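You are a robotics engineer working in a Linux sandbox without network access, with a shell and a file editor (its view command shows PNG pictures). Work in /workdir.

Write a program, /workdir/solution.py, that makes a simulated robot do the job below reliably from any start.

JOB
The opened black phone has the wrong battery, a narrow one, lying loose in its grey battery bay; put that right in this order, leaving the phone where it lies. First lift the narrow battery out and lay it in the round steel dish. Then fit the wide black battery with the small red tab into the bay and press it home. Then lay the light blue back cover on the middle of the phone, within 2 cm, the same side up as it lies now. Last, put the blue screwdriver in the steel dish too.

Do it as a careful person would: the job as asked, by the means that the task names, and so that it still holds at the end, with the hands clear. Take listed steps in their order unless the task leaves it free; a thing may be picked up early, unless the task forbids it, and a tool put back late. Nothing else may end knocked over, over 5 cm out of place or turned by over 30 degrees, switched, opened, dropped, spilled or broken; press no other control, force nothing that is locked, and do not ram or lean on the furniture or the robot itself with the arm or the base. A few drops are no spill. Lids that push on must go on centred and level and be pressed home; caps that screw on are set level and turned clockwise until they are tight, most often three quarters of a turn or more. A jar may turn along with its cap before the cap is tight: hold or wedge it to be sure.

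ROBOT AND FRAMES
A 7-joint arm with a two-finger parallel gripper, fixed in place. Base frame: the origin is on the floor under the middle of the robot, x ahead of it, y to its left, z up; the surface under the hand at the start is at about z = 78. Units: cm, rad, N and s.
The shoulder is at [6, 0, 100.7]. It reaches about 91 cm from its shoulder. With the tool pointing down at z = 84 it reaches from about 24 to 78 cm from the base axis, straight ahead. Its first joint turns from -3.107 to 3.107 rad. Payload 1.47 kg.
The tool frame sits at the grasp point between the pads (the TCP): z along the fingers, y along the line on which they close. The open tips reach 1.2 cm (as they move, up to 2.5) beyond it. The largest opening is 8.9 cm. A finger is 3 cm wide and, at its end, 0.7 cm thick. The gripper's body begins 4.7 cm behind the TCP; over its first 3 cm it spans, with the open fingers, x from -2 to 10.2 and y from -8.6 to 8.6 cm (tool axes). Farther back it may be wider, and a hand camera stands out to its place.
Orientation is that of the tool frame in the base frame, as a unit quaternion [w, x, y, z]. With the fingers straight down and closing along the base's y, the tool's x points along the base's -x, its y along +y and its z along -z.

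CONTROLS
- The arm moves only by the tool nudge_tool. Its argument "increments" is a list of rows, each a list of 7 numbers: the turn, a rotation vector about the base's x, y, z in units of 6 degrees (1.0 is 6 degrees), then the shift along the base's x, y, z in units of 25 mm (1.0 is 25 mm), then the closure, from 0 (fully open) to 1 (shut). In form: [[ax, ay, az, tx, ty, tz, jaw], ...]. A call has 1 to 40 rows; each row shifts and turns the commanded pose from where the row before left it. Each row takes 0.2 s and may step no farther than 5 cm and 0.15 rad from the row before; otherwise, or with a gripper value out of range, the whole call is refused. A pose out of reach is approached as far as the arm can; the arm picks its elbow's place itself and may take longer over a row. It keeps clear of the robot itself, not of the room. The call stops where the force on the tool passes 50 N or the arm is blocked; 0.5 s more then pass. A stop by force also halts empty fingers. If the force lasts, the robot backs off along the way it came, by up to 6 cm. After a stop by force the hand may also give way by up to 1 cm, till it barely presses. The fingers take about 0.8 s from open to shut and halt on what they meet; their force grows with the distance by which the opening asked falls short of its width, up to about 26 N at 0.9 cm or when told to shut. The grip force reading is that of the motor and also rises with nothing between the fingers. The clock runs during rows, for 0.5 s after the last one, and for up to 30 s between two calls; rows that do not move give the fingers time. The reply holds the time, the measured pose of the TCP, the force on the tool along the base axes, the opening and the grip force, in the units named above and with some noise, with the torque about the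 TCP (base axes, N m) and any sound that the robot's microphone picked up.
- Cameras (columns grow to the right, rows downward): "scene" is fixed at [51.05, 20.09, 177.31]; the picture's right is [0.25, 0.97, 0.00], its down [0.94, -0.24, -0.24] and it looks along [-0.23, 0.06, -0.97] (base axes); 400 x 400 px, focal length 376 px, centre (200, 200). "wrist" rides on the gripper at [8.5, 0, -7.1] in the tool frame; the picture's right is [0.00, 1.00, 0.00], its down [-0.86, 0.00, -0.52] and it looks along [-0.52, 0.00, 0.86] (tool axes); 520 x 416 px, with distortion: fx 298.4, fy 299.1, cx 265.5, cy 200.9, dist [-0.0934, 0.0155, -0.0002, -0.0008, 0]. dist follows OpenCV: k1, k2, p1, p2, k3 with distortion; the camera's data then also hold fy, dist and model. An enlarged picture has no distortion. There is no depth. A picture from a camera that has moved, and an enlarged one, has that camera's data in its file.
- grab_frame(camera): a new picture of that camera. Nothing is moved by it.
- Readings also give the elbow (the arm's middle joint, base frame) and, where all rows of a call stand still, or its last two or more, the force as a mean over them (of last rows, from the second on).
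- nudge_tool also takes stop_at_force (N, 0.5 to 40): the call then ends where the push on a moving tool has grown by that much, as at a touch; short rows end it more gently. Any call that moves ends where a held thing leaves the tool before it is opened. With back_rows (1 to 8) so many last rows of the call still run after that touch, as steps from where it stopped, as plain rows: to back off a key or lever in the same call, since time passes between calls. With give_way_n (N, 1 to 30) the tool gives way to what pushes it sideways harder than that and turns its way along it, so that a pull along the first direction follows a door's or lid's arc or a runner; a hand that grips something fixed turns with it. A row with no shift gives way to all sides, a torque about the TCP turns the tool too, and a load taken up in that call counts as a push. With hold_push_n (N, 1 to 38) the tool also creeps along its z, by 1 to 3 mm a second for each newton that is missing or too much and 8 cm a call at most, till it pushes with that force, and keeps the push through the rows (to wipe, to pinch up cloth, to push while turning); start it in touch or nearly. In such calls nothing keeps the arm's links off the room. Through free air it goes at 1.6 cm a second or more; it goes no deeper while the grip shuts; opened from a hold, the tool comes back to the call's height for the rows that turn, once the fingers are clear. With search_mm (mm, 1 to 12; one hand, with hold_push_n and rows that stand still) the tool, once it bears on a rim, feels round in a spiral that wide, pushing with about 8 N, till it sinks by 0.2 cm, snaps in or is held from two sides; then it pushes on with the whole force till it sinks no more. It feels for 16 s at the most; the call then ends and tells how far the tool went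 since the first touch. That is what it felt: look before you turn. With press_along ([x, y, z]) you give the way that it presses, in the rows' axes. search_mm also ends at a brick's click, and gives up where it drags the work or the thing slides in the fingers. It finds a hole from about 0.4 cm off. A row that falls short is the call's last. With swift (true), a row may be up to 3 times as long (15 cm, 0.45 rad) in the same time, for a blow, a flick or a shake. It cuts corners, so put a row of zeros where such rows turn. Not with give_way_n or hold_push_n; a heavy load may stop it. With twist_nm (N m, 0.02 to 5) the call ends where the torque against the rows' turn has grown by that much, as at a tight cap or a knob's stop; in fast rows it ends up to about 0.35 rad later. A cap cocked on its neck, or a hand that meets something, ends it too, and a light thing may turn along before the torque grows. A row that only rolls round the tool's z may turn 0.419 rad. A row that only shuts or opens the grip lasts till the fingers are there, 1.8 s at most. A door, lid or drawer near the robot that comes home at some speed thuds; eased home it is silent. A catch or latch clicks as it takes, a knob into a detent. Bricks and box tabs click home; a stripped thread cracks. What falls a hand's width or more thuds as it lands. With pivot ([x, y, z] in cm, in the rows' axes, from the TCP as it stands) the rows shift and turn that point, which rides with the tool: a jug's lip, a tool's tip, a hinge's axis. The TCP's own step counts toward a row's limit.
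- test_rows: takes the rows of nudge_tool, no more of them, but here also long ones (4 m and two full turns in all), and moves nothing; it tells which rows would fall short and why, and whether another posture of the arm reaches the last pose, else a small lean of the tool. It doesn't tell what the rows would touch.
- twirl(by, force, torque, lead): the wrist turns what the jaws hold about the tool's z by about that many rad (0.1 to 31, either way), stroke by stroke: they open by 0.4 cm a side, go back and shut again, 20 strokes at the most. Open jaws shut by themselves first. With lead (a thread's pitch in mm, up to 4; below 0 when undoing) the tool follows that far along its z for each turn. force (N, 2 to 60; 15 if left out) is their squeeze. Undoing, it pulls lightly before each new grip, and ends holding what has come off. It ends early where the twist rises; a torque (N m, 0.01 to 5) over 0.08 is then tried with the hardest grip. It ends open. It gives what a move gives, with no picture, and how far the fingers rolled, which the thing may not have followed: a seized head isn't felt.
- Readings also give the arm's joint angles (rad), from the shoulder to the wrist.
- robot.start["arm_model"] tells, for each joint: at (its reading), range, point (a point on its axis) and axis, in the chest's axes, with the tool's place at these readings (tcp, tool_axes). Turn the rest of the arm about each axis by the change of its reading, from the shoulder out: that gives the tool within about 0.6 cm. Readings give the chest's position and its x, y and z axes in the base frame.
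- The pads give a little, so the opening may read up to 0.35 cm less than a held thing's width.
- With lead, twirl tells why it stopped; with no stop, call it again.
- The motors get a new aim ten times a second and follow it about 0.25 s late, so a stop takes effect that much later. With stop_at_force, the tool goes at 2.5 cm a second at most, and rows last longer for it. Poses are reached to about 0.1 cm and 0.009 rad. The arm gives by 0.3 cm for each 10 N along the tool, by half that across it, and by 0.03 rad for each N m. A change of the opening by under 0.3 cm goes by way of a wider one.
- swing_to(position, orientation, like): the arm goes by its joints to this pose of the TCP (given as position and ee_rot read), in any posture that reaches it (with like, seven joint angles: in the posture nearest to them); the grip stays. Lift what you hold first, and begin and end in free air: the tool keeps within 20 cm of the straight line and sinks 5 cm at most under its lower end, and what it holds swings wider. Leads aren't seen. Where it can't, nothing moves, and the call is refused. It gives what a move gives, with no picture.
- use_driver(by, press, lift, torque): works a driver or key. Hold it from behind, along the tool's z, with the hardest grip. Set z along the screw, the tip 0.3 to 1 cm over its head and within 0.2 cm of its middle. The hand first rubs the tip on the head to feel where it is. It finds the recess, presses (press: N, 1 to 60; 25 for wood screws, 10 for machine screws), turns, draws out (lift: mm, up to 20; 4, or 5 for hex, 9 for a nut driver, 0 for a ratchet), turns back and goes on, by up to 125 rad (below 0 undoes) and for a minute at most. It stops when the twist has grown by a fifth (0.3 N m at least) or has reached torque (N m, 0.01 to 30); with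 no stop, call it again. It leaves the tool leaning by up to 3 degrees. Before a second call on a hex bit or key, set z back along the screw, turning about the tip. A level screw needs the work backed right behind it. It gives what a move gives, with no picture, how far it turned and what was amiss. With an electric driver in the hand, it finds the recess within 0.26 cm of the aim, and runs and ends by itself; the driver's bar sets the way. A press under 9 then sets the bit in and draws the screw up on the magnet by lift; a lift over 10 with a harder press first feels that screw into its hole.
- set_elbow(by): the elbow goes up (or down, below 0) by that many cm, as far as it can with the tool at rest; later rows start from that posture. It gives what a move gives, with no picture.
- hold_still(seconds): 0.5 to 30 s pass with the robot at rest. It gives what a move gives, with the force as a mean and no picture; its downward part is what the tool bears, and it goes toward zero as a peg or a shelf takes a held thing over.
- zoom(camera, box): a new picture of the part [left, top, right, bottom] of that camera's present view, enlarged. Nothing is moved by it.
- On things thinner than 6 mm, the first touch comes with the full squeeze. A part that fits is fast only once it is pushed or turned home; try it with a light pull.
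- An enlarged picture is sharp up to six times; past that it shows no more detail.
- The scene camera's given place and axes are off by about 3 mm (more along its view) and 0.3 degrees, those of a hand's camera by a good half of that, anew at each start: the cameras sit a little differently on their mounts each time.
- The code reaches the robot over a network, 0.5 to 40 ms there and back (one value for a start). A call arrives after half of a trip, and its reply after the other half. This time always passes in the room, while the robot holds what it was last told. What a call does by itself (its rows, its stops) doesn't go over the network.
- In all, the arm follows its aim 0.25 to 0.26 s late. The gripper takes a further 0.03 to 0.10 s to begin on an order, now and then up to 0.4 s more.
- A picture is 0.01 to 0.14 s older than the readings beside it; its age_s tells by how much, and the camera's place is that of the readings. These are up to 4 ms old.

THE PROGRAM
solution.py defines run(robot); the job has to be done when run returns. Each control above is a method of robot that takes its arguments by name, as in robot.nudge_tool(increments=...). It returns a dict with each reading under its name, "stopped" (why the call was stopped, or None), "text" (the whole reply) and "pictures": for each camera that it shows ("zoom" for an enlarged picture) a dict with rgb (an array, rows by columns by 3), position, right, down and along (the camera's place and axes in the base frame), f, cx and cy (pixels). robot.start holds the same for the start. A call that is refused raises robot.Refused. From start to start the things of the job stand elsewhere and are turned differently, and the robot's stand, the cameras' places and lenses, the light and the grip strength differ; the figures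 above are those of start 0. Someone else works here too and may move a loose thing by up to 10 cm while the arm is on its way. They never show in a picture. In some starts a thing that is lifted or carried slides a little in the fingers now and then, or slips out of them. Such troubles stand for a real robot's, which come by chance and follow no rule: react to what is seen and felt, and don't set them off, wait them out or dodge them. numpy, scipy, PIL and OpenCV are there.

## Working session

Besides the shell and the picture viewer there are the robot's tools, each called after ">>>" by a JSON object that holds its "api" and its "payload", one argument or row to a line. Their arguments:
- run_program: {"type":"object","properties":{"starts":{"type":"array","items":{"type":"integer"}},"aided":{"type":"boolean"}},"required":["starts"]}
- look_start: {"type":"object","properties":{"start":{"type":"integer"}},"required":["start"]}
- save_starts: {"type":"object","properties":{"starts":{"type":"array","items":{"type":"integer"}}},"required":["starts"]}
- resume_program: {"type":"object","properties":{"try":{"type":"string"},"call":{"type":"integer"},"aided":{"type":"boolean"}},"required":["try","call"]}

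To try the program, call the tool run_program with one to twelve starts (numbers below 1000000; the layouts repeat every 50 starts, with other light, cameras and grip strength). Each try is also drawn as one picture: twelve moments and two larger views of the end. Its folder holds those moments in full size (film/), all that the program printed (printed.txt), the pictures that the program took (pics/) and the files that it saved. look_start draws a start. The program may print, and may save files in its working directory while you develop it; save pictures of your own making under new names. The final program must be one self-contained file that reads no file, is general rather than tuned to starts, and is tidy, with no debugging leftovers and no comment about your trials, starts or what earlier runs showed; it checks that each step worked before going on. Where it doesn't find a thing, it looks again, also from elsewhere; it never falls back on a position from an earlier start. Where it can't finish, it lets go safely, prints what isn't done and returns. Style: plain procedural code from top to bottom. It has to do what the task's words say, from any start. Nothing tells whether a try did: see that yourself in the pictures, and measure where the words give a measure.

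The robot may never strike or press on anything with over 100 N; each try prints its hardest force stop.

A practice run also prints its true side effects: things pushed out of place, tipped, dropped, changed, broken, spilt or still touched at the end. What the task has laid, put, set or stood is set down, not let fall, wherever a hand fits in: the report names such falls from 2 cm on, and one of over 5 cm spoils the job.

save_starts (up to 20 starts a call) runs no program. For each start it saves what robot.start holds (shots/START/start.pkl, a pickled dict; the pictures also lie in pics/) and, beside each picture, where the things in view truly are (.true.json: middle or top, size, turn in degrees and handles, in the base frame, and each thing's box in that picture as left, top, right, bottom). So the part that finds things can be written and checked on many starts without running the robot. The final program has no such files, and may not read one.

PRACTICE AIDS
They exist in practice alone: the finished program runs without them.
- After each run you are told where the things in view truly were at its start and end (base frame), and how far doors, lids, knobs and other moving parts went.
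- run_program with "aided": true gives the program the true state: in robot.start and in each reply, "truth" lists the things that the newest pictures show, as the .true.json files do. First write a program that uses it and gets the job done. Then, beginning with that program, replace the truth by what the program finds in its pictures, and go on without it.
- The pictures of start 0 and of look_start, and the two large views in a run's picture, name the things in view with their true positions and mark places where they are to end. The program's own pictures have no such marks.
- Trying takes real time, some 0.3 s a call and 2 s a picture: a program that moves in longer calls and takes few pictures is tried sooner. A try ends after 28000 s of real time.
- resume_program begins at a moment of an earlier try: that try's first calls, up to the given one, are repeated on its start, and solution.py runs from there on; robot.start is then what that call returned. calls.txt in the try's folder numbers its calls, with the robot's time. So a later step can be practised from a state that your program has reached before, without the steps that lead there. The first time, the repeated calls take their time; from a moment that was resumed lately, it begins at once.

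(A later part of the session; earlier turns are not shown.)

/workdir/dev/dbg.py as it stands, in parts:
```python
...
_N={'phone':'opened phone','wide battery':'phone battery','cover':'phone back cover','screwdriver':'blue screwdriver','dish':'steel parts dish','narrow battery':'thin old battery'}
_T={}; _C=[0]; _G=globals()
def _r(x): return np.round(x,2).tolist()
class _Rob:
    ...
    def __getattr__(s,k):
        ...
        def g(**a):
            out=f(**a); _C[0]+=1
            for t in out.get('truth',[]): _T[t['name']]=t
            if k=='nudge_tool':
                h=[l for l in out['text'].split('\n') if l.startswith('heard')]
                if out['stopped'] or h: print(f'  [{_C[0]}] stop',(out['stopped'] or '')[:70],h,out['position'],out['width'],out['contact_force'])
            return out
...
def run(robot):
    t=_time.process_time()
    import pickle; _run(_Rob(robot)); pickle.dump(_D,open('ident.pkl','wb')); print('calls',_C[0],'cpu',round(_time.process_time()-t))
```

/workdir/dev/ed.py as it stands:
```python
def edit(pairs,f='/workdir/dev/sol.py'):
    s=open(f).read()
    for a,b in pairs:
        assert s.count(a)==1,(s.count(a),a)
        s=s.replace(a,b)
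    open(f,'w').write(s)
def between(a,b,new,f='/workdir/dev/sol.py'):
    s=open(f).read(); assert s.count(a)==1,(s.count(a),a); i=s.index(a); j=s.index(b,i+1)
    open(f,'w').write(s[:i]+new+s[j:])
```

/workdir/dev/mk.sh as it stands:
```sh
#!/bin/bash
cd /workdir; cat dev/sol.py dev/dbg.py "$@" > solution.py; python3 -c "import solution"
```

>>> {"api": "run_program", "payload": {
  "starts": [0,2],
  "aided": true
}}

```text
start 0: the program ran to its end; ended at 357 s after 185 calls; force stops 0; side effects: none; picture: runs/010_start0/film.png
truly, at the start (base frame, cm): thin old battery middle [26.8, 48.1, 78.5], turned -45.0 degrees; steel parts dish middle [44.0, 13.2, 80.1], turned 90.0 degrees; opened phone middle [26.9, 48.1, 78.4], turned -45.0 degrees; phone back cover middle [2.9, 61.4, 78.3], turned -45.0 degrees; blue screwdriver middle [43.0, 51.6, 78.5], turned 22.0 degrees; phone battery middle [31.8, 34.7, 78.2], turned -45.0 degrees; board cover middle [30.5, 51.7, 78.6], turned -45.0 degrees; charging cable middle [40.9, 56.1, 78.2]
truly, at the end (base frame, cm): thin old battery middle [43.2, 15.1, 78.6], turned -71.0 degrees; steel parts dish middle [44.0, 13.2, 80.1], turned 90.0 degrees; opened phone middle [26.9, 48.1, 78.4], turned -45.0 degrees; phone back cover middle [26.8, 48.2, 79.1], turned -45.0 degrees; blue screwdriver middle [44.7, 12.0, 78.9], turned 108.0 degrees
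truly, parts that move: phone power button slides from 0 (shut) to 1 (open) mm: -0 at the start, -0 to -0 on the way, -0 at the end
force on the tool changed by as much as was ask [] [2.87, 61.58, 79.27] 8.88 [-0.1, -0.6, 1.8]
  [119] took cover tip 0.09 7.55 25.0 [0.01, -0.0, 1.54] [45.0, 0.0, 0.0]
  [120] stop stopped in row 4: the held thing left the tool; the commanded pose is  [] [2.74, 61.34, 82.31] 6.47 [0.3, 0.1, 0.5]
Setback: the cover left the fingers
  [124] identify cover 0.92 0 [3.14, 61.06] ([0.04, 0.06], -1.0) 78.0
  [127] glimpse cover [0.0, 0.0] 0.84
  [129] stop stopped in row 14: the force on the tool changed by as much as was ask [] [3.18, 60.87, 79.22] 8.9 [-0.1, -0.3, 1.0]
  [131] took cover tip 0.07 7.59 24.7 [-0.05, 0.0, 1.5] [46.0, 0.0, 0.0]
  [136] stop stopped in row 12: the force on the tool changed by as much as was ask [] [26.85, 48.3, 80.63] 7.59 [1.0, -0.1, 1.5]
  [136] let go cover [26.81, 48.27] under 78.83 tip 78.91 ([26.8, 48.2, 79.1], 0)
  [140] identify cover 0.89 0 [26.84, 48.26] ([0.04, 0.06], 0.0) 78.68
Done: cover onto the phone
  [142] identify dish 0.82 0 [44.09, 13.32] ([0.09, 0.12], -180.0) 78.0
  [144] identify narrow battery 0.85 1 [43.18, 15.2] ([-0.02, 0.1], -1.0) 78.4
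  [146] identify screwdriver 0.93 0 [43.0, 51.7] ([-0.0, 0.1], -0.5) 78.0
    handle (np.float64(2.0), np.False_)
  [150] glimpse screwdriver [0.04, -0.09] 0.8
  [152] stop stopped in row 19: the force on the tool changed by as much as was ask [] [42.4, 53.58, 80.52] 2.06 [0.2, -0.1, 0.0]
  [154] took screwdriver tip 0.09 1.01 25.9 [-2.08, 0.0, 2.09] [111.5, 0.0, -0.0]
Setback: the screwdriver left the fingers
  [159] identify dish 0.82 0 [44.09, 13.32] ([0.09, 0.12], -180.0) 78.0
  [161] identify narrow battery 0.85 1 [43.18, 15.2] ([-0.02, 0.1], 0.0) 78.4
  [163] identify screwdriver 0.94 0 [43.33, 53.4] ([-0.07, 0.1], -179.5) 78.0
    handle (np.float64(1.75), np.False_)
  [167] glimpse screwdriver [0.04, -0.09] 0.8
  [170] stop stopped in row 19: the force on the tool changed by as much as was ask [] [42.73, 55.14, 80.54] 2.03 [1.2, -0.4, 1.6]
  [172] took screwdriver tip 0.1 1.02 26.3 [-1.75, 0.0, 2.1] [110.5, 0.0, -0.0]
  [175] glimpse dish [0.1, -0.1] 0.84
  [178] stop stopped in row 12: the force on the tool changed by as much as was ask [] [46.23, 12.5, 81.12] 1.02 [0.6, -0.3, 1.2]
  [178] let go screwdriver [44.57, 11.94] under 78.5 tip 78.6 ([44.7, 12.0, 78.9], 135)
  [182] identify dish 0.77 0 [44.09, 13.32] ([0.09, 0.12], -180.0) 78.0
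  [184] identify screwdriver 0.82 1 [44.82, 12.1] ([0.12, 0.1], -180.0) 78.4
Done: screwdriver into the dish
calls 185 cpu 78

start 2: the program ran to its end; ended at 317 s after 147 calls; force stops 0; side effects: none; picture: runs/010_start2/film.png
truly, at the start (base frame, cm): thin old battery middle [37.4, 44.5, 78.5], turned -45.0 degrees; steel parts dish middle [65.5, 7.5, 80.1], turned -163.0 degrees; opened phone middle [37.5, 44.6, 78.4], turned -45.0 degrees; phone back cover middle [6.8, 62.4, 78.3], turned -45.0 degrees; blue screwdriver middle [31.0, 35.2, 78.5], turned -139.0 degrees; phone battery middle [42.4, 31.1, 78.2], turned -45.0 degrees; board cover middle [41.1, 48.2, 78.6], turned -45.0 degrees; usb plug middle [23.3, 75.1, 110.0], turned 153.0 degrees
truly, at the end (base frame, cm): thin old battery middle [65.0, 9.7, 78.6], turned -83.0 degrees; steel parts dish middle [65.5, 7.5, 80.1], turned -163.0 degrees; phone back cover middle [37.5, 44.6, 79.1], turned -45.0 degrees; blue screwdriver middle [65.5, 6.3, 78.9], turned -82.0 degrees; usb plug middle [92.7, 29.1, 79.1], turned -45.0 degrees
truly, parts that move: phone power button slides from 0 (shut) to 1 (open) mm: -0 at the start, -0 to -0 on the way, -0 at the end
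36.72, 43.94] 49.34 from [36.86, 43.87]
  [74] identify wide battery 0.79 1 [36.96, 43.75] ([-0.14, -0.05], -1.0) 78.68
  [78] stop stopped in row 19: the force on the tool changed by as much as was ask ['heard: snap'] [36.66, 43.99, 81.2] 2.5 [-0.2, -0.2, 0.4]
  [81] identify wide battery 0.8 1 [36.88, 43.95] ([-0.02, 0.05], 0.0) 78.68
Done: wide battery pressed home
  [81] identify phone 0.7 2 [37.52, 44.54] ([-0.08, 0.04], 0.0) 78.0
  [83] identify cover 0.9 0 [6.77, 62.41] ([-0.03, 0.01], 0.0) 78.0
  [86] glimpse cover [0.07, 0.07] 0.79
  [89] stop stopped in row 16: the force on the tool changed by as much as was ask [] [6.83, 62.47, 79.23] 8.86 [0.2, -1.0, 0.0]
  [91] took cover tip 0.18 7.58 27.1 [0.08, 0.0, 1.62] [45.0, 0.0, 0.0]
  [96] stop stopped in row 10: the force on the tool changed by as much as was ask [] [37.47, 44.53, 80.69] 7.58 [-0.2, -0.3, -0.8]
  [96] let go cover [37.53, 44.59] under 78.77 tip 78.97 ([37.5, 44.6, 79.1], 0)
  [100] identify cover 0.84 0 [37.52, 44.65] ([0.02, 0.05], 0.0) 78.68
Done: cover onto the phone
  [102] identify dish 0.9 0 [65.41, 7.77] ([-0.09, 0.27], 73.0) 78.0
  [104] identify narrow battery 0.81 2 [64.95, 9.68] ([-0.05, -0.02], 0.5) 78.4
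  [106] identify screwdriver 0.91 0 [31.06, 35.02] ([0.06, -0.18], -0.5) 78.0
    handle (np.float64(1.5), np.False_)
Setback: the screwdriver is no longer where it was
  [115] identify dish 0.9 0 [65.41, 7.77] ([-0.09, 0.27], 73.0) 78.0
  [117] identify narrow battery 0.82 2 [64.95, 9.68] ([-0.05, -0.02], 0.5) 78.4
  [119] identify screwdriver NONE at [31.06, 35.02] [34.0, 25.9, 78.5]
  [123] identify screwdriver 0.91 0 [34.03, 25.77] ([0.03, -0.13], 0.0) 78.0
    handle (np.float64(1.5), np.False_)
  [127] glimpse screwdriver [-0.07, 0.07] 0.89
  [130] stop stopped in row 19: the force on the tool changed by as much as was ask [] [35.2, 24.71, 80.54] 2.07 [0.9, -0.6, -0.2]
  [134] took screwdriver tip 0.11 0.99 27.8 [-1.54, -0.0, 2.13] [-46.0, 0.0, 0.0]
  [137] glimpse dish [0.3, -0.2] 0.87
  [140] stop stopped in row 13: the force on the tool changed by as much as was ask [] [67.12, 6.46, 81.04] 0.99 [-0.1, 0.5, 0.2]
  [140] let go screwdriver [65.58, 6.26] under 78.4 tip 78.51 ([65.5, 6.3, 78.9], 1)
  [144] identify dish 0.85 0 [65.49, 7.73] ([-0.01, 0.23], 73.0) 78.0
  [144] identify screwdriver 0.86 1 [65.53, 6.27] ([0.03, -0.03], -0.5) 78.4
  [146] identify screwdriver 0.87 1 [65.53, 6.27] ([0.03, -0.03], -0.5) 78.4
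Done: screwdriver into the dish
calls 147 cpu 89
```

```bash
cd /workdir; cat runs/010_start0/printed.txt | cut -c1-200 | head -50; echo; head -42 runs/010_start2/printed.txt | cut -c1-200; ls runs/010_start0
```

```text
  [3] identify dish 0.82 0 [44.01, 13.12] ([0.01, -0.08], -180.0) 78.0
  [5] identify phone 0.75 0 [27.04, 47.89] ([0.14, -0.21], 0.0) 78.0
  [7] identify phone 0.76 0 [26.82, 47.83] ([-0.08, -0.27], 0.0) 78.0
    rect 1 [26.2, 47.24] 44.77 from [26.21, 47.23]
  [9] identify phone 0.79 0 [27.1, 48.12] ([0.2, 0.02], 0.0) 78.0
    rect 1 [26.48, 47.51] 44.9 from [26.49, 47.51]
    bias [-0.23, -0.1]
  [11] identify phone 0.76 0 [26.84, 48.09] ([-0.06, -0.01], 0.0) 78.0
  [11] identify narrow battery 0.8 2 [26.84, 48.09] ([0.04, -0.01], 0.0) 78.26
  [15] glimpse narrow battery [-0.07, -0.07] 0.86
  [17] stop stopped in row 11: the force on the tool changed by as much as was ask [] [26.82, 48.1, 80.64] 4.21 [0.4, -0.2, 1.5]
  [20] took narrow battery tip 0.04 3.51 26.0 [0.02, 0.0, 2.32] [45.0, 0.0, 0.0]
  [23] glimpse dish [0.2, 0.1] 0.94
  [26] stop stopped in row 11: the force on the tool changed by as much as was ask [] [43.22, 15.16, 80.97] 3.51 [0.3, 0.4, -0.3]
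  [26] let go narrow battery [43.25, 15.16] under 78.44 tip 78.47 ([43.2, 15.1, 78.6], 0)
  [30] identify dish 0.82 0 [44.09, 13.32] ([0.09, 0.12], -180.0) 78.0
  [32] identify narrow battery 0.86 1 [43.18, 15.2] ([-0.02, 0.1], 0.0) 78.4
Done: narrow battery into the dish
  [34] identify phone 0.79 1 [26.84, 48.09] ([-0.06, -0.01], 0.0) 78.0
    rect 1 [26.21, 47.46] 44.81 from [26.24, 47.48]
  [36] identify wide battery 0.91 0 [31.79, 34.72] ([-0.01, 0.02], 0.0) 78.0
    rect -1 [31.8, 34.71] 44.78 from [31.79, 34.72]
  [40] glimpse wide battery [0.0, 0.0] 0.74
  [44] stop stopped in row 13: the force on the tool changed by as much as was ask [] [31.8, 34.75, 79.83] 7.19 [-0.1, 1.0, 0.8]
Setback: the fingers missed the wide battery
  [53] identify phone 0.79 1 [26.84, 48.09] ([-0.06, -0.01], 0.0) 78.0
    rect 1 [26.22, 47.47] 44.85 from [26.24, 47.48]
  [55] identify wide battery 0.91 0 [31.78, 34.85] ([-0.02, 0.05], 0.0) 78.0
    rect -1 [31.73, 34.86] 44.5 from [31.78, 34.85]
  [59] glimpse wide battery [0.0, 0.0] 0.76
  [63] stop stopped in row 11: the force on the tool changed by as much as was ask [] [31.74, 34.92, 79.84] 7.22 [0.4, -0.1, 0.7]
Setback: the fingers missed the wide battery
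  [75] identify phone 0.79 1 [26.9, 48.15] ([0.0, 0.05], 0.0) 78.0
    rect 1 [26.22, 47.49] 44.83 from [26.29, 47.54]
  [77] identify wide battery 0.91 0 [31.54, 35.34] ([-0.06, 0.04], -1.0) 78.0
    rect -1 [31.59, 35.33] 44.51 from [31.54, 35.34]
  [81] glimpse wide battery [0.0, 0.0] 0.76
  [83] stop stopped in row 11: the force on the tool changed by as much as was ask [] [31.55, 35.34, 79.83] 7.2 [0.0, 0.5, 0.1]
  [93] took wide battery tip 0.15 6.14 25.8 [0.02, -0.0, 2.02] [44.51, 0.0, 0.0]
    label shift 0.0
  [97] glimpse phone [0.07, 0.07] 0.65
  [101] stop stopped in row 10: the force on the tool changed by as much as was ask [] [26.26, 47.51, 80.78] 6.14 [-0.2, -1.0, 1.2]
  [101] let go wide battery [26.28, 47.52] under 78.54 tip 78.69 ([26.3, 47.5, 78.7], 0)
  [107] stop stopped in row 19: the force on the tool changed by as much as was ask ['heard: snap'] [26.27, 47.63, 81.19] 2.47 [0.9, -0.2, 2.0]
  [110] identify wide battery 0.82 1 [26.22, 47.49] ([0.02, -0.01], 0.0) 78.68
Done: wide battery pressed home
  [110] identify phone 0.76 2 [26.87, 48.12] ([-0.03, 0.02], 0.0) 78.0
  [112] identify cover 0.92 0 [2.87, 61.51] ([-0.03, 0.11], 0.0) 78.0
  [115] glimpse cover [0.0, 0.0] 0.85
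  [117] stop stopped in row 15: the force on the tool changed by as much as was ask [] [2.87, 61.58, 79.27] 8.88 [-0.1, -0.6, 1.8]

  [3] identify dish 0.92 0 [65.29, 7.61] ([-0.21, 0.11], 73.0) 78.0
  [5] identify phone 0.72 0 [37.41, 44.42] ([-0.09, -0.18], 0.0) 78.0
  [7] identify phone 0.73 0 [37.33, 44.51] ([-0.17, -0.09], 0.0) 78.0
    rect 1 [36.67, 43.87] 45.04 from [36.72, 43.9]
  [9] identify phone 0.75 0 [37.47, 44.48] ([-0.03, -0.12], 0.0) 78.0
    rect 1 [36.87, 43.85] 45.01 from [36.86, 43.87]
    bias [-0.06, -0.11]
  [11] identify phone 0.72 0 [37.38, 44.57] ([-0.12, -0.03], 0.0) 78.0
  [11] identify narrow battery 0.81 2 [37.38, 44.57] ([-0.02, 0.07], 0.0) 78.26
  [15] glimpse narrow battery [-0.07, -0.07] 0.76
  [18] stop stopped in row 11: the force on the tool changed by as much as was ask [] [37.33, 44.59, 80.66] 4.18 [-0.2, -0.1, 0.3]
  [26] took narrow battery tip 0.1 3.51 28.5 [-0.01, 0.0, 2.38] [45.0, 0.0, 0.0]
  [29] glimpse dish [0.5, -0.1] 0.92
  [32] stop stopped in row 15: the force on the tool changed by as much as was ask [] [65.03, 9.7, 81.03] 3.51 [0.2, 1.2, 0.6]
  [32] let go narrow battery [65.02, 9.7] under 78.44 tip 78.54 ([65.0, 9.7, 78.6], 0)
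  [36] identify dish 0.9 0 [65.41, 7.77] ([-0.09, 0.27], 73.0) 78.0
  [38] identify narrow battery 0.81 2 [64.95, 9.68] ([-0.05, -0.02], 0.5) 78.4
Done: narrow battery into the dish
  [40] identify phone 0.77 1 [37.44, 44.51] ([-0.06, -0.09], 0.0) 78.0
    rect 1 [36.76, 43.88] 44.96 from [36.83, 43.9]
  [42] identify wide battery 0.88 0 [42.35, 31.14] ([-0.05, 0.04], 0.0) 78.0
    rect -1 [42.44, 31.22] 43.62 from [42.35, 31.14]
  [46] glimpse wide battery [-0.14, -0.14] 0.64
  [49] stop stopped in row 11: the force on the tool changed by as much as was ask [] [42.46, 31.11, 79.83] 7.2 [-0.6, -0.5, 0.6]
Setback: the fingers missed the wide battery
  [57] identify phone 0.77 1 [37.38, 44.57] ([-0.12, -0.03], 0.0) 78.0
    rect 1 [36.75, 43.89] 45.08 from [36.77, 43.96]
  [59] identify wide battery 0.88 0 [42.86, 30.8] ([-0.14, -0.0], 0.0) 78.0
    rect -1 [42.89, 30.84] 43.84 from [42.86, 30.8]
  [63] glimpse wide battery [-0.07, -0.07] 0.65
  [65] stop stopped in row 10: the force on the tool changed by as much as was ask [] [42.88, 30.65, 79.82] 7.21 [0.2, 0.3, 0.9]
  [67] took wide battery tip 0.2 6.15 27.4 [-0.12, -0.0, 2.07] [43.84, 0.0, -0.0]
  [70] stop stopped in row 10: the held thing left the tool; the commanded pose is [] [36.88, 44.12, 81.95] 4.98 [-0.8, -1.2, -0.8]
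Setback: the wide battery left the fingers
  [74] identify phone 0.7 2 [37.47, 44.48] ([-0.03, -0.02], 0.0) 78.0
    rect 1 [36.72, 43.94] 49.34 from [36.86, 43.87]
  [74] identify wide battery 0.79 1 [36.96, 43.75] ([-0.14, -0.05], -1.0) 78.68
  [78] stop stopped in row 19: the force on the tool changed by as much as was ask ['heard: snap'] [36.66, 43.99, 81.2] 2.5 [-0.2, -0.2, 0.4]
  [81] identify wide battery 0.8 1 [36.88, 43.95] ([-0.02, 0.05], 0.0) 78.68
Done: wide battery pressed home
  [81] identify phone 0.7 2 [37.52, 44.54] ([-0.08, 0.04], 0.0) 78.0
  [83] identify cover 0.9 0 [6.77, 62.41] ([-0.03, 0.01], 0.0) 78.0
calls.txt
film
film.png
ident.pkl
pics
printed.txt
solution.py
```

View /workdir/runs/010_start0/film.png

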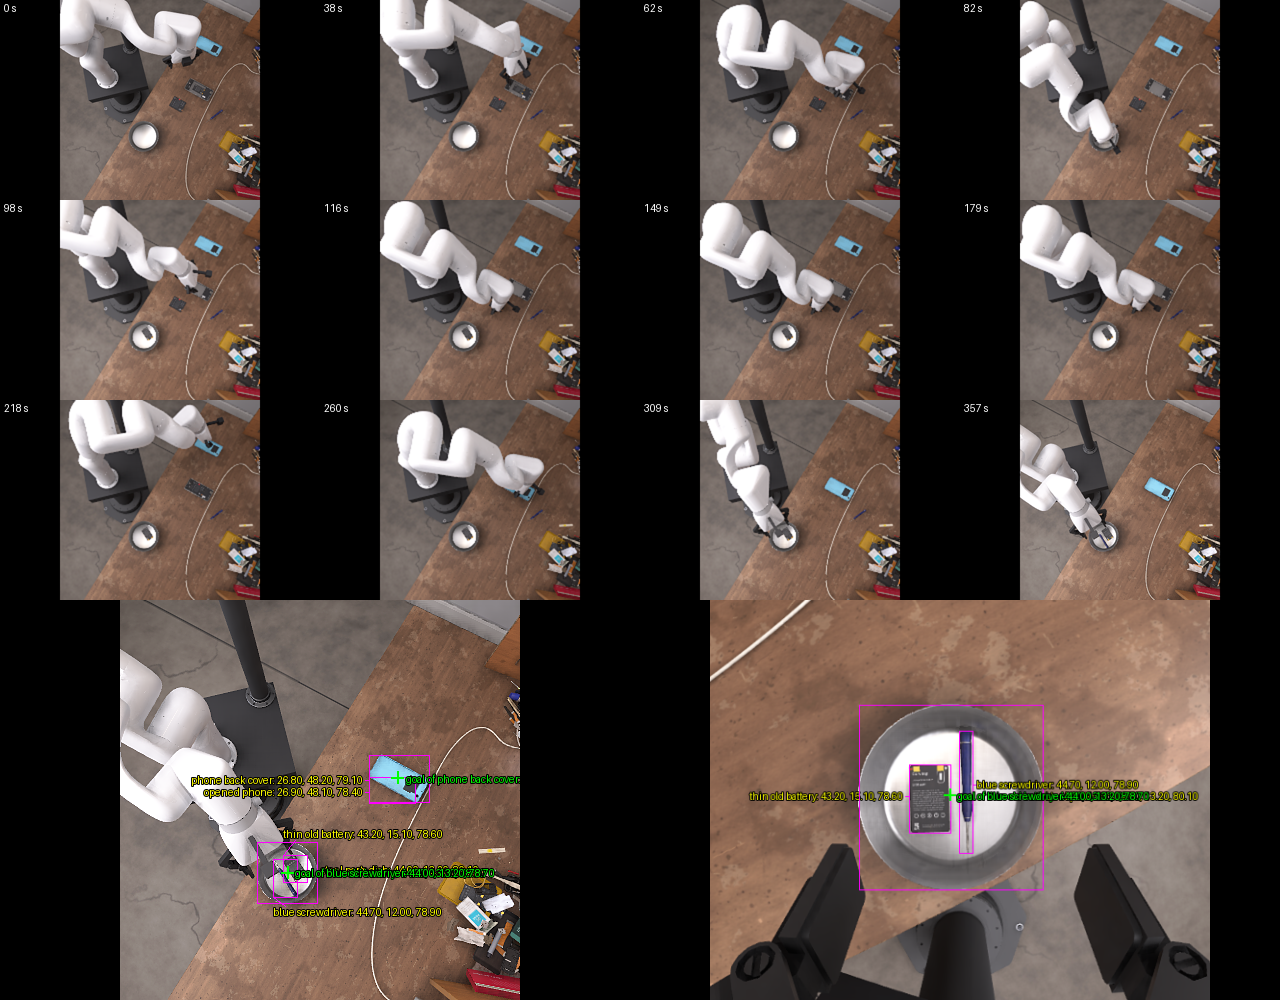

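```bash
cd /workdir; sed -n '38,52p;60,73p;82,95p;116,122p;150,158p' runs/010_start0/calls.txt | cut -c1-330
```

```text
38 108.8 s nudge_tool
39 109.9 s nudge_tool
40 109.9 s grab_frame
41 111.1 s nudge_tool
42 112.0 s nudge_tool
43 112.9 s nudge_tool
44 116.0 s nudge_tool
45 116.9 s nudge_tool
46 117.8 s nudge_tool
47 119.7 s nudge_tool
48 121.4 s nudge_tool
49 122.5 s nudge_tool
50 123.7 s nudge_tool
51 125.0 s nudge_tool
52 128.1 s nudge_tool
60 141.2 s nudge_tool
61 142.1 s nudge_tool
62 143.1 s nudge_tool
63 145.7 s nudge_tool
64 146.6 s nudge_tool
65 147.5 s nudge_tool
66 148.4 s nudge_tool
67 149.3 s nudge_tool
68 150.2 s nudge_tool
69 152.1 s nudge_tool
70 154.3 s nudge_tool
71 155.4 s nudge_tool
72 156.5 s nudge_tool
73 157.8 s nudge_tool
82 173.8 s nudge_tool
83 176.6 s nudge_tool
84 177.5 s nudge_tool
85 178.4 s nudge_tool
86 179.3 s nudge_tool
87 180.2 s nudge_tool
88 181.1 s nudge_tool
89 182.0 s nudge_tool
90 182.9 s nudge_tool
91 183.8 s nudge_tool
92 184.7 s nudge_tool
93 186.6 s nudge_tool
94 186.6 s grab_frame
95 187.8 s nudge_tool
116 226.4 s nudge_tool
117 229.8 s nudge_tool
118 230.7 s nudge_tool
119 232.4 s nudge_tool
120 233.8 s nudge_tool
121 235.2 s nudge_tool
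122 236.2 s nudge_tool
150 291.4 s grab_frame
151 292.6 s nudge_tool
152 296.8 s nudge_tool
153 297.7 s nudge_tool
154 299.4 s nudge_tool
155 300.9 s nudge_tool
156 302.2 s nudge_tool
157 303.3 s nudge_tool
158 309.0 s nudge_tool
```

```bash
cd /workdir; sed -n '46,56p;64,72p' runs/010_start2/calls.txt | cut -c1-330; ls runs/010_start2/pics | tr '\n' ' '
```

```text
46 118.7 s grab_frame
47 119.9 s nudge_tool
48 120.8 s nudge_tool
49 123.5 s nudge_tool
50 124.4 s nudge_tool
51 126.3 s nudge_tool
52 128.4 s nudge_tool
53 129.6 s nudge_tool
54 130.7 s nudge_tool
55 132.0 s nudge_tool
56 134.7 s nudge_tool
64 147.4 s nudge_tool
65 150.0 s nudge_tool
66 150.9 s nudge_tool
67 152.8 s nudge_tool
68 152.8 s grab_frame
69 153.9 s nudge_tool
70 156.9 s nudge_tool
71 158.2 s nudge_tool
72 159.3 s nudge_tool
000_scene.json 000_scene.png 000_wrist.json 000_wrist.png 005_zoom.json 005_zoom.png 007_zoom.json 007_zoom.png 010_zoom.json 010_zoom.png 013_zoom.json 013_zoom.png 016_zoom.json 016_zoom.png 021_wrist.json 021_wrist.png 038_wrist.json 038_wrist.png 047_zoom.json 047_zoom.png 049_zoom.json 049_zoom.png 052_zoom.json 052_zoom.png 055_zoom.json 055_zoom.png 060_wrist.json 060_wrist.png 073_zoom.json 073_zoom.png 075_zoom.json 075_zoom.png 080_wrist.json 080_wrist.png 086_wrist.json 086_wrist.png 093_zoom.json 093_zoom.png 102_zoom.json 102_zoom.png 104_zoom.json 104_zoom.png 108_wrist.json 108_wrist.png 124_zoom.json 124_zoom.png 126_zoom.json 126_zoom.png 128_zoom.json 128_zoom.png 131_zoom.json 131_zoom.png 135_wrist.json 135_wrist.png 141_zoom.json 141_zoom.png 143_zoom.json 143_zoom.png 146_zoom.json 146_zoom.png 147_wrist.json 147_wrist.png 148_scene.json 148_scene.png 150_zoom.json 150_zoom.png 155_wrist.json 155_wrist.png 166_wrist.json 166_wrist.png 174_zoom.json 174_zoom.png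 176_zoom.json 176_zoom.png 
```

```bash
cd /workdir; python3 - <<'E'
import sys; sys.path.insert(0,'dev')
from ed import *
edit([("            if k=='nudge_tool':\n","""            if 'position' in out and k not in ('zoom','grab_frame'):
                inc=np.array(a.get('increments',[[0]*7]))
                _L.write(f"{_C[0]} {k[:5]} n{len(inc)} d{_r(inc[:,3:6].sum(0)*2.5)} jaw{inc[-1,6]:.2f} -> {out['position']} w{out['width']} g{out['grasp_force']} f{out['contact_force']} t{out['ft_torque']} {(out['stopped'] or '')[:60]}\\n"); _L.flush()
            else: _L.write(f"{_C[0]} {k} {a.get('camera')}\\n")
            if k=='nudge_tool':
"""),
("_T={}; _C=[0]; _G=globals()","_T={}; _C=[0]; _G=globals(); _L=None"),
("    t=_time.process_time()\n","    t=_time.process_time(); _G['_L']=open('log.txt','w')\n")],'dev/dbg.py')
E
dev/mk.sh
```

```text
(no output)
```

>>> {"api": "run_program", "payload": {
  "starts": [0,1],
  "aided": true
}}

```text
start 0: the program ran to its end; ended at 298 s after 156 calls; force stops 0; side effects: none; picture: runs/011_start0/film.png
truly, at the start (base frame, cm): thin old battery middle [26.8, 48.1, 78.5], turned -45.0 degrees; steel parts dish middle [44.0, 13.2, 80.1], turned 90.0 degrees; opened phone middle [26.9, 48.1, 78.4], turned -45.0 degrees; phone back cover middle [2.9, 61.4, 78.3], turned -45.0 degrees; blue screwdriver middle [43.0, 51.6, 78.5], turned 22.0 degrees; phone battery middle [31.8, 34.7, 78.2], turned -45.0 degrees; board cover middle [30.5, 51.7, 78.6], turned -45.0 degrees; charging cable middle [40.9, 56.1, 78.2]
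truly, at the end (base frame, cm): thin old battery middle [43.5, 15.2, 78.6], turned -70.0 degrees; steel parts dish middle [44.0, 13.2, 80.1], turned 90.0 degrees; opened phone middle [26.9, 48.1, 78.4], turned -45.0 degrees; phone back cover middle [26.8, 48.2, 79.1], turned -45.0 degrees; blue screwdriver middle [44.6, 11.9, 78.9], turned -71.0 degrees
truly, parts that move: phone power button slides from 0 (shut) to 1 (open) mm: -0 at the start, -0 to -0 on the way, -0 at the end
 on the tool changed by as much as was ask ['heard: snap'] [26.17, 47.63, 81.22] 2.49 [-0.7, 0.2, 1.1]
  [91] identify wide battery 0.82 1 [26.22, 47.47] ([0.02, -0.03], 0.0) 78.68
Done: wide battery pressed home
  [91] identify phone 0.76 2 [26.84, 48.09] ([-0.06, -0.01], 0.0) 78.0
  [93] identify cover 0.92 0 [2.9, 61.48] ([0.0, 0.08], 0.0) 78.0
  [96] glimpse cover [0.0, 0.0] 0.85
  [98] stop stopped in row 13: the force on the tool changed by as much as was ask [] [2.95, 61.58, 79.24] 8.91 [0.6, -0.8, 0.0]
  [105] took cover tip 0.08 7.55 24.5 [0.0, 0.0, 1.51] [45.0, 0.0, 0.0]
  [107] stop stopped in row 11: the held thing left the tool; the commanded pose is [] [20.26, 52.13, 82.4] 6.48 [2.4, -0.4, 0.1]
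Setback: the cover left the fingers
  [111] identify cover 0.9 0 [18.34, 52.92] ([0.04, 0.02], 0.0) 78.0
  [113] identify cover 0.92 0 [18.34, 52.92] ([0.04, 0.02], 0.0) 78.0
  [116] glimpse cover [0.0, 0.0] 0.85
  [118] stop stopped in row 15: the force on the tool changed by as much as was ask [] [18.33, 52.97, 79.25] 8.88 [-0.5, 0.4, 1.1]
  [120] took cover tip 0.11 7.56 25.1 [-0.0, -0.0, 1.54] [44.0, 0.0, 0.0]
  [125] stop stopped in row 13: the force on the tool changed by as much as was ask [] [26.86, 48.27, 80.64] 7.56 [1.3, -0.5, 0.8]
  [125] let go cover [26.86, 48.27] under 78.8 tip 78.91 ([26.8, 48.2, 79.1], 0)
  [129] identify cover 0.89 0 [26.84, 48.26] ([0.04, 0.06], 0.0) 78.68
Done: cover onto the phone
  [131] identify dish 0.82 0 [44.05, 13.32] ([0.05, 0.12], -180.0) 78.0
  [133] identify narrow battery 0.86 1 [43.45, 15.25] ([-0.05, 0.05], -0.5) 78.4
  [135] identify screwdriver 0.93 0 [43.03, 51.63] ([0.03, 0.03], -0.5) 78.0
    handle (np.float64(2.0), np.False_)
  [139] glimpse screwdriver [0.0, 0.0] 0.79
  [141] stop stopped in row 19: the force on the tool changed by as much as was ask [] [42.36, 53.6, 80.5] 2.02 [-0.4, -0.4, 1.6]
  [143] took screwdriver tip 0.03 1.0 25.8 [-1.93, 0.0, 2.03] [111.5, 0.0, -0.0]
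  [146] glimpse dish [0.1, 0.0] 0.84
  [149] stop stopped in row 14: the force on the tool changed by as much as was ask [] [46.35, 12.46, 80.94] 1.0 [-0.7, 0.4, -0.4]
  [149] let go screwdriver [44.53, 11.82] under 78.39 tip 78.42 ([44.6, 11.8, 78.9], 2)
  [153] identify dish 0.78 0 [44.05, 13.4] ([0.05, 0.2], -180.0) 78.0
  [153] identify screwdriver 0.82 1 [44.68, 11.93] ([0.08, 0.03], -0.5) 78.4
  [155] identify screwdriver 0.82 1 [44.63, 11.87] ([0.03, -0.03], 0.0) 78.4
Done: screwdriver into the dish
calls 156 cpu 66

start 1: the program ran to its end; ended at 217 s after 106 calls; force stops 0; side effects: thin old battery was let fall 5 cm into its place; picture: runs/011_start1/film.png
truly, at the start (base frame, cm): thin old battery middle [63.0, 10.0, 78.5], turned -90.0 degrees; steel parts dish middle [61.0, -17.8, 80.1], turned -167.0 degrees; opened phone middle [63.0, 10.0, 78.4], turned -90.0 degrees; phone back cover middle [62.5, 42.4, 78.3], turned -90.0 degrees; blue screwdriver middle [83.6, -22.8, 78.5], turned -86.0 degrees; phone battery middle [57.0, -3.0, 78.2], turned -90.0 degrees; board cover middle [68.1, 10.0, 78.6], turned -90.0 degrees; charging cable middle [78.6, 5.6, 78.2]
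truly, at the end (base frame, cm): thin old battery middle [61.2, -15.6, 78.6], turned -67.0 degrees; steel parts dish middle [61.0, -17.8, 80.1], turned -167.0 degrees; opened phone middle [63.0, 10.0, 78.4], turned -90.0 degrees; phone back cover middle [62.9, 10.1, 79.1], turned -90.0 degrees; blue screwdriver middle [61.4, -19.1, 78.9], turned -68.0 degrees; phone power button middle [64.2, 6.3, 78.4], slid to -0.0 (shut 0.0, open 0.1); charging cable middle [78.6, 5.6, 78.2]; tape scrap middle [92.6, -16.8, 78.1], turned -175.0 degrees; rubber band middle [92.0, -4.6, 80.4], turned -62.0 degrees; yellow parts tray middle [92.4, -7.3, 79.0], turned -94.0 degrees; short old battery middle [93.3, -8.3, 79.5], turned -88.0 degrees; rubber band middle [92.6, -3.4, 80.2], turned -90.0 degrees; spares case middle [95.1, -12.0, 80.5], turned -107.0 degrees; speaker frame middle [95.2, -5.1, 80.5], turned -62.0 degrees; empty pouch middle [97.2, -17.0, 79.5], turned -77.0 degrees; flex cable middle [97.7, -15.5, 80.1], turned -65.0 degrees
truly, parts that move: phone power button slides from 0 (shut) to 1 (open) mm: -0 at the start, -0 to -0 on the way, -0 at the end
2], 0.0) 78.0
    rect -1 [57.07, -2.97] -0.32 from [57.05, -2.98]
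  [39] glimpse wide battery [0.1, -0.0] 0.63
  [42] stop stopped in row 11: the force on the tool changed by as much as was ask [] [57.04, -2.95, 79.82] 7.2 [-0.1, -0.3, 0.2]
  [44] took wide battery tip 0.1 6.11 27.9 [0.06, 0.0, 1.98] [-0.32, 0.0, -0.0]
    label shift 0.0
  [48] glimpse phone [-0.1, 0.1] 0.66
  [53] stop stopped in row 12: the force on the tool changed by as much as was ask [] [62.17, 9.91, 80.75] 6.11 [-0.1, 0.4, 0.9]
  [53] let go wide battery [62.23, 9.91] under 78.55 tip 78.66 ([62.1, 9.9, 78.8], 0)
  [59] stop stopped in row 20: the force on the tool changed by as much as was ask ['heard: snap'] [62.06, 9.96, 81.21] 2.49 [-0.5, -1.0, 0.6]
  [62] identify wide battery 0.67 1 [62.14, 10.03] ([0.04, 0.03], -1.0) 78.68
Done: wide battery pressed home
  [62] identify phone 0.72 2 [63.02, 10.05] ([0.02, 0.05], 0.0) 78.0
  [64] identify cover 0.91 0 [62.62, 42.42] ([0.12, 0.02], 0.0) 78.0
  [67] glimpse cover [0.0, 0.0] 0.85
  [69] stop stopped in row 12: the force on the tool changed by as much as was ask [] [62.68, 42.36, 79.25] 8.86 [0.1, -0.1, -0.4]
  [71] took cover tip 0.12 7.54 27.7 [0.03, 0.0, 1.54] [0.0, 0.0, 0.0]
  [75] stop stopped in row 13: the force on the tool changed by as much as was ask [] [63.02, 10.11, 80.66] 7.54 [0.3, -0.1, 0.5]
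  [75] let go cover [63.05, 10.11] under 78.82 tip 78.94 ([62.9, 10.1, 79.1], 0)
  [79] identify cover 0.9 0 [62.94, 10.13] ([0.04, 0.03], 0.0) 78.68
Done: cover onto the phone
  [81] identify dish 0.94 0 [61.01, -17.73] ([0.01, 0.07], 77.0) 78.0
  [83] identify narrow battery 0.84 1 [61.36, -15.73] ([0.06, 0.07], 0.5) 78.4
  [85] identify screwdriver 0.94 0 [83.66, -22.8] ([0.06, 0.0], 0.5) 78.0
    handle (np.float64(2.0), np.False_)
  [89] glimpse screwdriver [0.0, 0.0] 0.92
  [92] stop stopped in row 23: the force on the tool changed by as much as was ask [] [85.95, -22.53, 80.95] 2.09 [-1.5, 0.1, 1.6]
  [95] took screwdriver tip 0.09 1.03 28.2 [-3.2, -0.0, 1.05] [4.5, 30.0, -0.0]
  [98] glimpse dish [0.1, 0.0] 0.96
  [101] stop stopped in row 12: the force on the tool changed by as much as was ask [] [63.54, -18.29, 81.43] 1.03 [0.2, 0.1, 0.6]
  [101] let go screwdriver [61.45, -19.11] under 78.4 tip 78.5 ([61.4, -19.1, 78.9], 1)
  [105] identify dish 0.9 0 [61.09, -17.73] ([0.09, 0.07], 77.0) 78.0
  [105] identify screwdriver 0.8 1 [61.46, -19.08] ([0.06, 0.02], -0.5) 78.4
Done: screwdriver into the dish
calls 106 cpu 58
```

```bash
cd /workdir; head -24 runs/011_start1/printed.txt | cut -c1-170; sed -n '17,30p' runs/011_start1/log.txt | cut -c1-200; echo; sed -n '32,60p' runs/011_start0/printed.txt | grep -n -i "setback"; grep -n -i setback runs/011_start0/printed.txt;  sed -n '38,60p;98,108p' runs/011_start0/log.txt | cut -c1-200
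```

```text
  [3] identify dish 0.92 0 [60.89, -17.65] ([-0.11, 0.15], 77.0) 78.0
  [5] identify phone 0.7 0 [62.82, 10.05] ([-0.18, 0.05], 0.0) 78.0
  [7] identify phone 0.72 0 [62.94, 10.25] ([-0.06, 0.25], 0.0) 78.0
    rect 1 [62.03, 10.21] -0.14 from [62.08, 10.25]
  [9] identify phone 0.74 0 [62.82, 9.85] ([-0.18, -0.15], 0.0) 78.0
    rect 1 [61.97, 9.87] -0.07 from [61.96, 9.85]
    bias [0.08, -0.21]
  [11] identify phone 0.71 0 [63.02, 9.97] ([0.02, -0.03], 0.0) 78.0
  [11] identify narrow battery 0.72 1 [63.02, 10.05] ([0.02, 0.05], 0.0) 78.26
  [15] glimpse narrow battery [0.1, 0.1] 0.55
  [19] stop stopped in row 13: the force on the tool changed by as much as was ask [] [63.03, 10.05, 80.65] 4.16 [-0.1, 0.3, 2.0]
  [21] took narrow battery tip 0.02 3.53 27.1 [0.0, 0.0, 2.3] [0.0, 0.0, 0.0]
  [23] stop stopped in row 13: the held thing left the tool; the commanded pose is [] [61.87, -14.13, 86.01] 2.48 [-1.0, -0.2, 0.3]
Setback: the narrow battery left the fingers
  [27] identify dish 0.94 0 [61.01, -17.73] ([0.01, 0.07], 77.0) 78.0
  [29] identify narrow battery 0.82 1 [61.33, -15.65] ([0.03, 0.15], 0.5) 78.4
  [31] identify narrow battery 0.84 1 [61.36, -15.73] ([0.06, 0.07], 0.5) 78.4
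Done: narrow battery into the dish
  [33] identify phone 0.74 1 [63.02, 10.05] ([0.02, 0.05], 0.0) 78.0
    rect 1 [62.14, 10.03] -0.06 from [62.16, 10.05]
  [35] identify wide battery 0.88 0 [57.05, -2.98] ([0.05, 0.02], 0.0) 78.0
    rect -1 [57.07, -2.97] -0.32 from [57.05, -2.98]
  [39] glimpse wide battery [0.1, -0.0] 0.63
  [42] stop stopped in row 11: the force on the tool changed by as much as was ask [] [57.04, -2.95, 79.82] 7.2 [-0.1, -0.3, 0.2]
17 nudge n2 d[0.01, -0.03, -0.02] jaw0.53 -> [63.01, 10.12, 81.43] w4.16 g0.1 f[-0.2, 0.3, 0.7] t[-0.02, 0.02, 0.0] 
18 nudge n2 d[0.01, -0.04, -0.02] jaw0.53 -> [63.16, 10.04, 81.43] w4.16 g0.1 f[0.2, 0.5, -0.4] t[0.0, -0.02, 0.0] 
19 nudge n13 d[-0.14, 0.01, -1.01] jaw0.53 -> [63.03, 10.05, 80.65] w4.16 g0.0 f[-0.1, 0.3, 2.0] t[0.03, 0.0, 0.02] stopped in row 13: the force on the tool changed by as much 
20 nudge n2 d[-0.01, 0.0, 0.14] jaw0.53 -> [63.02, 10.07, 80.76] w4.16 g0.1 f[0.0, -1.4, 0.1] t[0.0, 0.0, -0.03] 
21 nudge n5 d[0.0, 0.0, 0.0] jaw0.73 -> [63.03, 10.07, 80.77] w3.53 g27.1 f[-0.2, -0.5, 0.4] t[0.01, 0.01, 0.03] 
22 nudge n5 d[0.0, 0.0, 5.24] jaw0.73 -> [62.93, 10.14, 85.94] w3.53 g26.7 f[1.0, 0.3, -0.7] t[0.02, -0.01, 0.0] 
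23 nudge n15 d[-1.4, -25.79, 0.07] jaw0.73 -> [61.87, -14.13, 86.01] w2.48 g0.1 f[-1.0, -0.2, 0.3] t[0.04, 0.03, -0.02] stopped in row 13: the held thing left the tool; the command
24 nudge n3 d[0.0, 0.0, 0.0] jaw0.63 -> [61.86, -14.16, 86.02] w3.29 g0.0 f[-0.9, -0.2, 0.0] t[0.01, 0.02, 0.0] 
25 nudge n3 d[0.0, 0.0, 1.78] jaw0.63 -> [61.83, -14.12, 87.82] w3.29 g0.1 f[-0.1, -1.1, -1.4] t[0.0, 0.03, 0.0] 
26 nudge n9 d[-4.37, -2.42, 6.01] jaw0.00 -> [57.42, -16.71, 93.78] w8.88 g0.0 f[0.3, 0.8, 0.5] t[-0.01, -0.01, -0.01] 
27 zoom wrist
28 nudge n4 d[0.95, 3.46, 0.05] jaw0.00 -> [58.48, -13.12, 93.87] w8.88 g0.1 f[0.2, -0.2, -1.0] t[0.0, 0.0, -0.01] 
29 zoom wrist
30 nudge n3 d[-0.62, -1.55, -0.04] jaw0.00 -> [57.79, -14.59, 93.73] w8.88 g0.0 f[-0.5, 0.3, -0.4] t[0.0, 0.0, 0.0] 

16:Setback: the cover left the fingers
14:Setback: the narrow battery left the fingers
47:Setback: the cover left the fingers
38 nudge n2 d[-0.01, 0.01, 0.04] jaw0.53 -> [26.71, 47.63, 80.74] w4.21 g0.0 f[0.1, 0.1, 0.0] t[0.02, 0.02, 0.01] 
39 nudge n2 d[-0.03, 0.0, 0.04] jaw0.53 -> [26.54, 47.62, 80.76] w4.21 g0.1 f[0.0, -1.3, -0.6] t[0.01, 0.01, 0.01] 
40 nudge n5 d[0.0, 0.0, 0.0] jaw0.73 -> [26.54, 47.62, 80.76] w3.51 g25.8 f[-0.6, 0.1, -0.8] t[-0.01, -0.02, 0.02] 
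41 nudge n5 d[0.0, 0.0, 5.24] jaw0.73 -> [26.63, 47.68, 86.04] w3.51 g25.8 f[-0.8, -0.2, -0.3] t[-0.02, 0.02, 0.0] 
42 nudge n21 d[16.64, -32.41, -0.04] jaw0.73 -> [43.16, 15.21, 86.12] w3.51 g26.6 f[-0.7, 0.1, 0.0] t[-0.01, -0.01, -0.01] 
43 grab_frame wrist
44 nudge n11 d[0.11, 0.06, -4.02] jaw0.73 -> [43.26, 15.39, 81.97] w3.51 g26.2 f[0.4, -0.4, 0.5] t[0.02, 0.0, 0.01] 
45 nudge n3 d[0.01, -0.12, -0.47] jaw0.73 -> [43.34, 15.26, 81.52] w3.51 g25.8 f[-0.2, 0.6, -1.3] t[0.02, 0.0, 0.0] 
46 nudge n27 d[0.0, 0.0, -1.6] jaw0.73 -> [43.39, 15.17, 80.92] w3.51 g25.7 f[0.4, -0.2, -0.1] t[-0.02, -0.02, 0.04] stopped in row 13: the force on the tool changed by as much 
47 nudge n3 d[0.0, 0.0, 0.0] jaw0.51 -> [43.39, 15.17, 80.92] w4.31 g0.1 f[-0.2, -0.1, -0.2] t[-0.02, 0.0, -0.02] 
48 nudge n5 d[0.0, 0.0, 6.78] jaw0.51 -> [43.11, 15.11, 87.79] w4.31 g0.0 f[-0.1, -0.4, -0.2] t[0.01, 0.03, -0.03] 
49 nudge n9 d[-2.47, -2.98, 6.04] jaw0.00 -> [40.71, 12.18, 93.75] w8.87 g0.0 f[-0.6, 0.0, -0.6] t[-0.02, -0.04, -0.01] 
50 zoom wrist
51 nudge n3 d[-0.7, 1.76, 0.08] jaw0.00 -> [40.12, 13.95, 93.94] w8.87 g0.0 f[0.2, -0.6, -1.0] t[-0.02, -0.01, 0.0] 
52 zoom wrist
53 nudge n14 d[-14.71, 30.83, -4.91] jaw0.00 -> [25.36, 44.73, 88.94] w8.87 g0.0 f[-0.3, -1.0, 0.1] t[0.01, -0.04, 0.0] 
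54 zoom wrist
55 nudge n7 d[4.68, -12.86, 0.09] jaw0.00 -> [30.1, 31.83, 89.07] w8.87 g0.0 f[-1.4, 0.4, 0.2] t[0.02, -0.02, -0.01] 
56 zoom wrist
57 nudge n10 d[1.7, 2.88, -6.31] jaw0.00 -> [31.81, 34.89, 82.82] w8.87 g0.1 f[-0.4, -0.2, 0.6] t[0.03, 0.03, -0.02] 
58 nudge n3 d[0.0, 0.0, 0.0] jaw0.19 -> [31.81, 34.89, 82.82] w7.3 g0.1 f[-0.4, -0.6, 0.0] t[0.01, 0.03, -0.01] 
59 nudge n3 d[-0.01, -0.18, -1.06] jaw0.19 -> [31.8, 34.6, 81.79] w7.3 g0.1 f[0.4, -1.0, -0.3] t[-0.03, 0.01, 0.0] 
60 grab_frame wrist
98 nudge n16 d[0.08, 0.1, -1.21] jaw0.00 -> [2.95, 61.58, 79.24] w8.91 g0.1 f[0.6, -0.8, 0.0] t[0.01, 0.0, 0.02] stopped in row 13: the force on the tool changed by as much 
99 nudge n2 d[-0.05, -0.1, 0.56] jaw0.00 -> [2.88, 61.37, 79.75] w8.91 g0.0 f[0.6, -0.6, -0.3] t[0.01, 0.02, -0.02] 
100 nudge n2 d[0.01, 0.07, 0.03] jaw0.00 -> [2.86, 61.37, 79.87] w8.91 g0.0 f[0.6, 0.7, 0.4] t[0.01, 0.01, -0.02] 
101 nudge n2 d[0.02, 0.07, -0.04] jaw0.00 -> [2.88, 61.55, 79.87] w8.91 g0.0 f[1.7, 0.3, 0.6] t[-0.01, 0.02, 0.0] 
102 nudge n2 d[0.01, -0.04, -0.04] jaw0.00 -> [2.87, 61.46, 79.83] w8.91 g0.1 f[0.7, -1.1, 0.2] t[0.02, 0.0, 0.03] 
103 nudge n2 d[0.02, 0.01, -0.02] jaw0.00 -> [2.9, 61.5, 79.71] w8.91 g0.0 f[0.7, -0.4, 0.3] t[-0.03, -0.04, -0.02] 
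104 nudge n2 d[0.0, -0.01, 0.06] jaw0.00 -> [2.91, 61.44, 79.77] w8.91 g0.0 f[0.1, 0.1, -0.3] t[0.0, 0.01, 0.0] 
105 nudge n5 d[0.0, 0.0, 0.0] jaw0.27 -> [2.89, 61.5, 79.81] w7.55 g24.5 f[0.6, 1.2, 0.4] t[-0.02, -0.01, 0.02] 
106 nudge n4 d[0.0, 0.0, 2.5] jaw0.27 -> [2.89, 61.53, 82.36] w7.55 g25.1 f[-0.1, -0.6, -1.1] t[0.0, -0.01, 0.02] 
107 nudge n16 d[23.95, -13.44, -0.05] jaw0.27 -> [20.26, 52.13, 82.4] w6.48 g0.2 f[2.4, -0.4, 0.1] t[0.04, 0.27, 0.01] stopped in row 11: the held thing left the tool; the command
108 nudge n3 d[0.0, 0.0, 0.0] jaw0.18 -> [19.8, 52.3, 82.44] w7.28 g0.0 f[0.2, 0.1, 0.2] t[0.02, -0.04, 0.02] 
```

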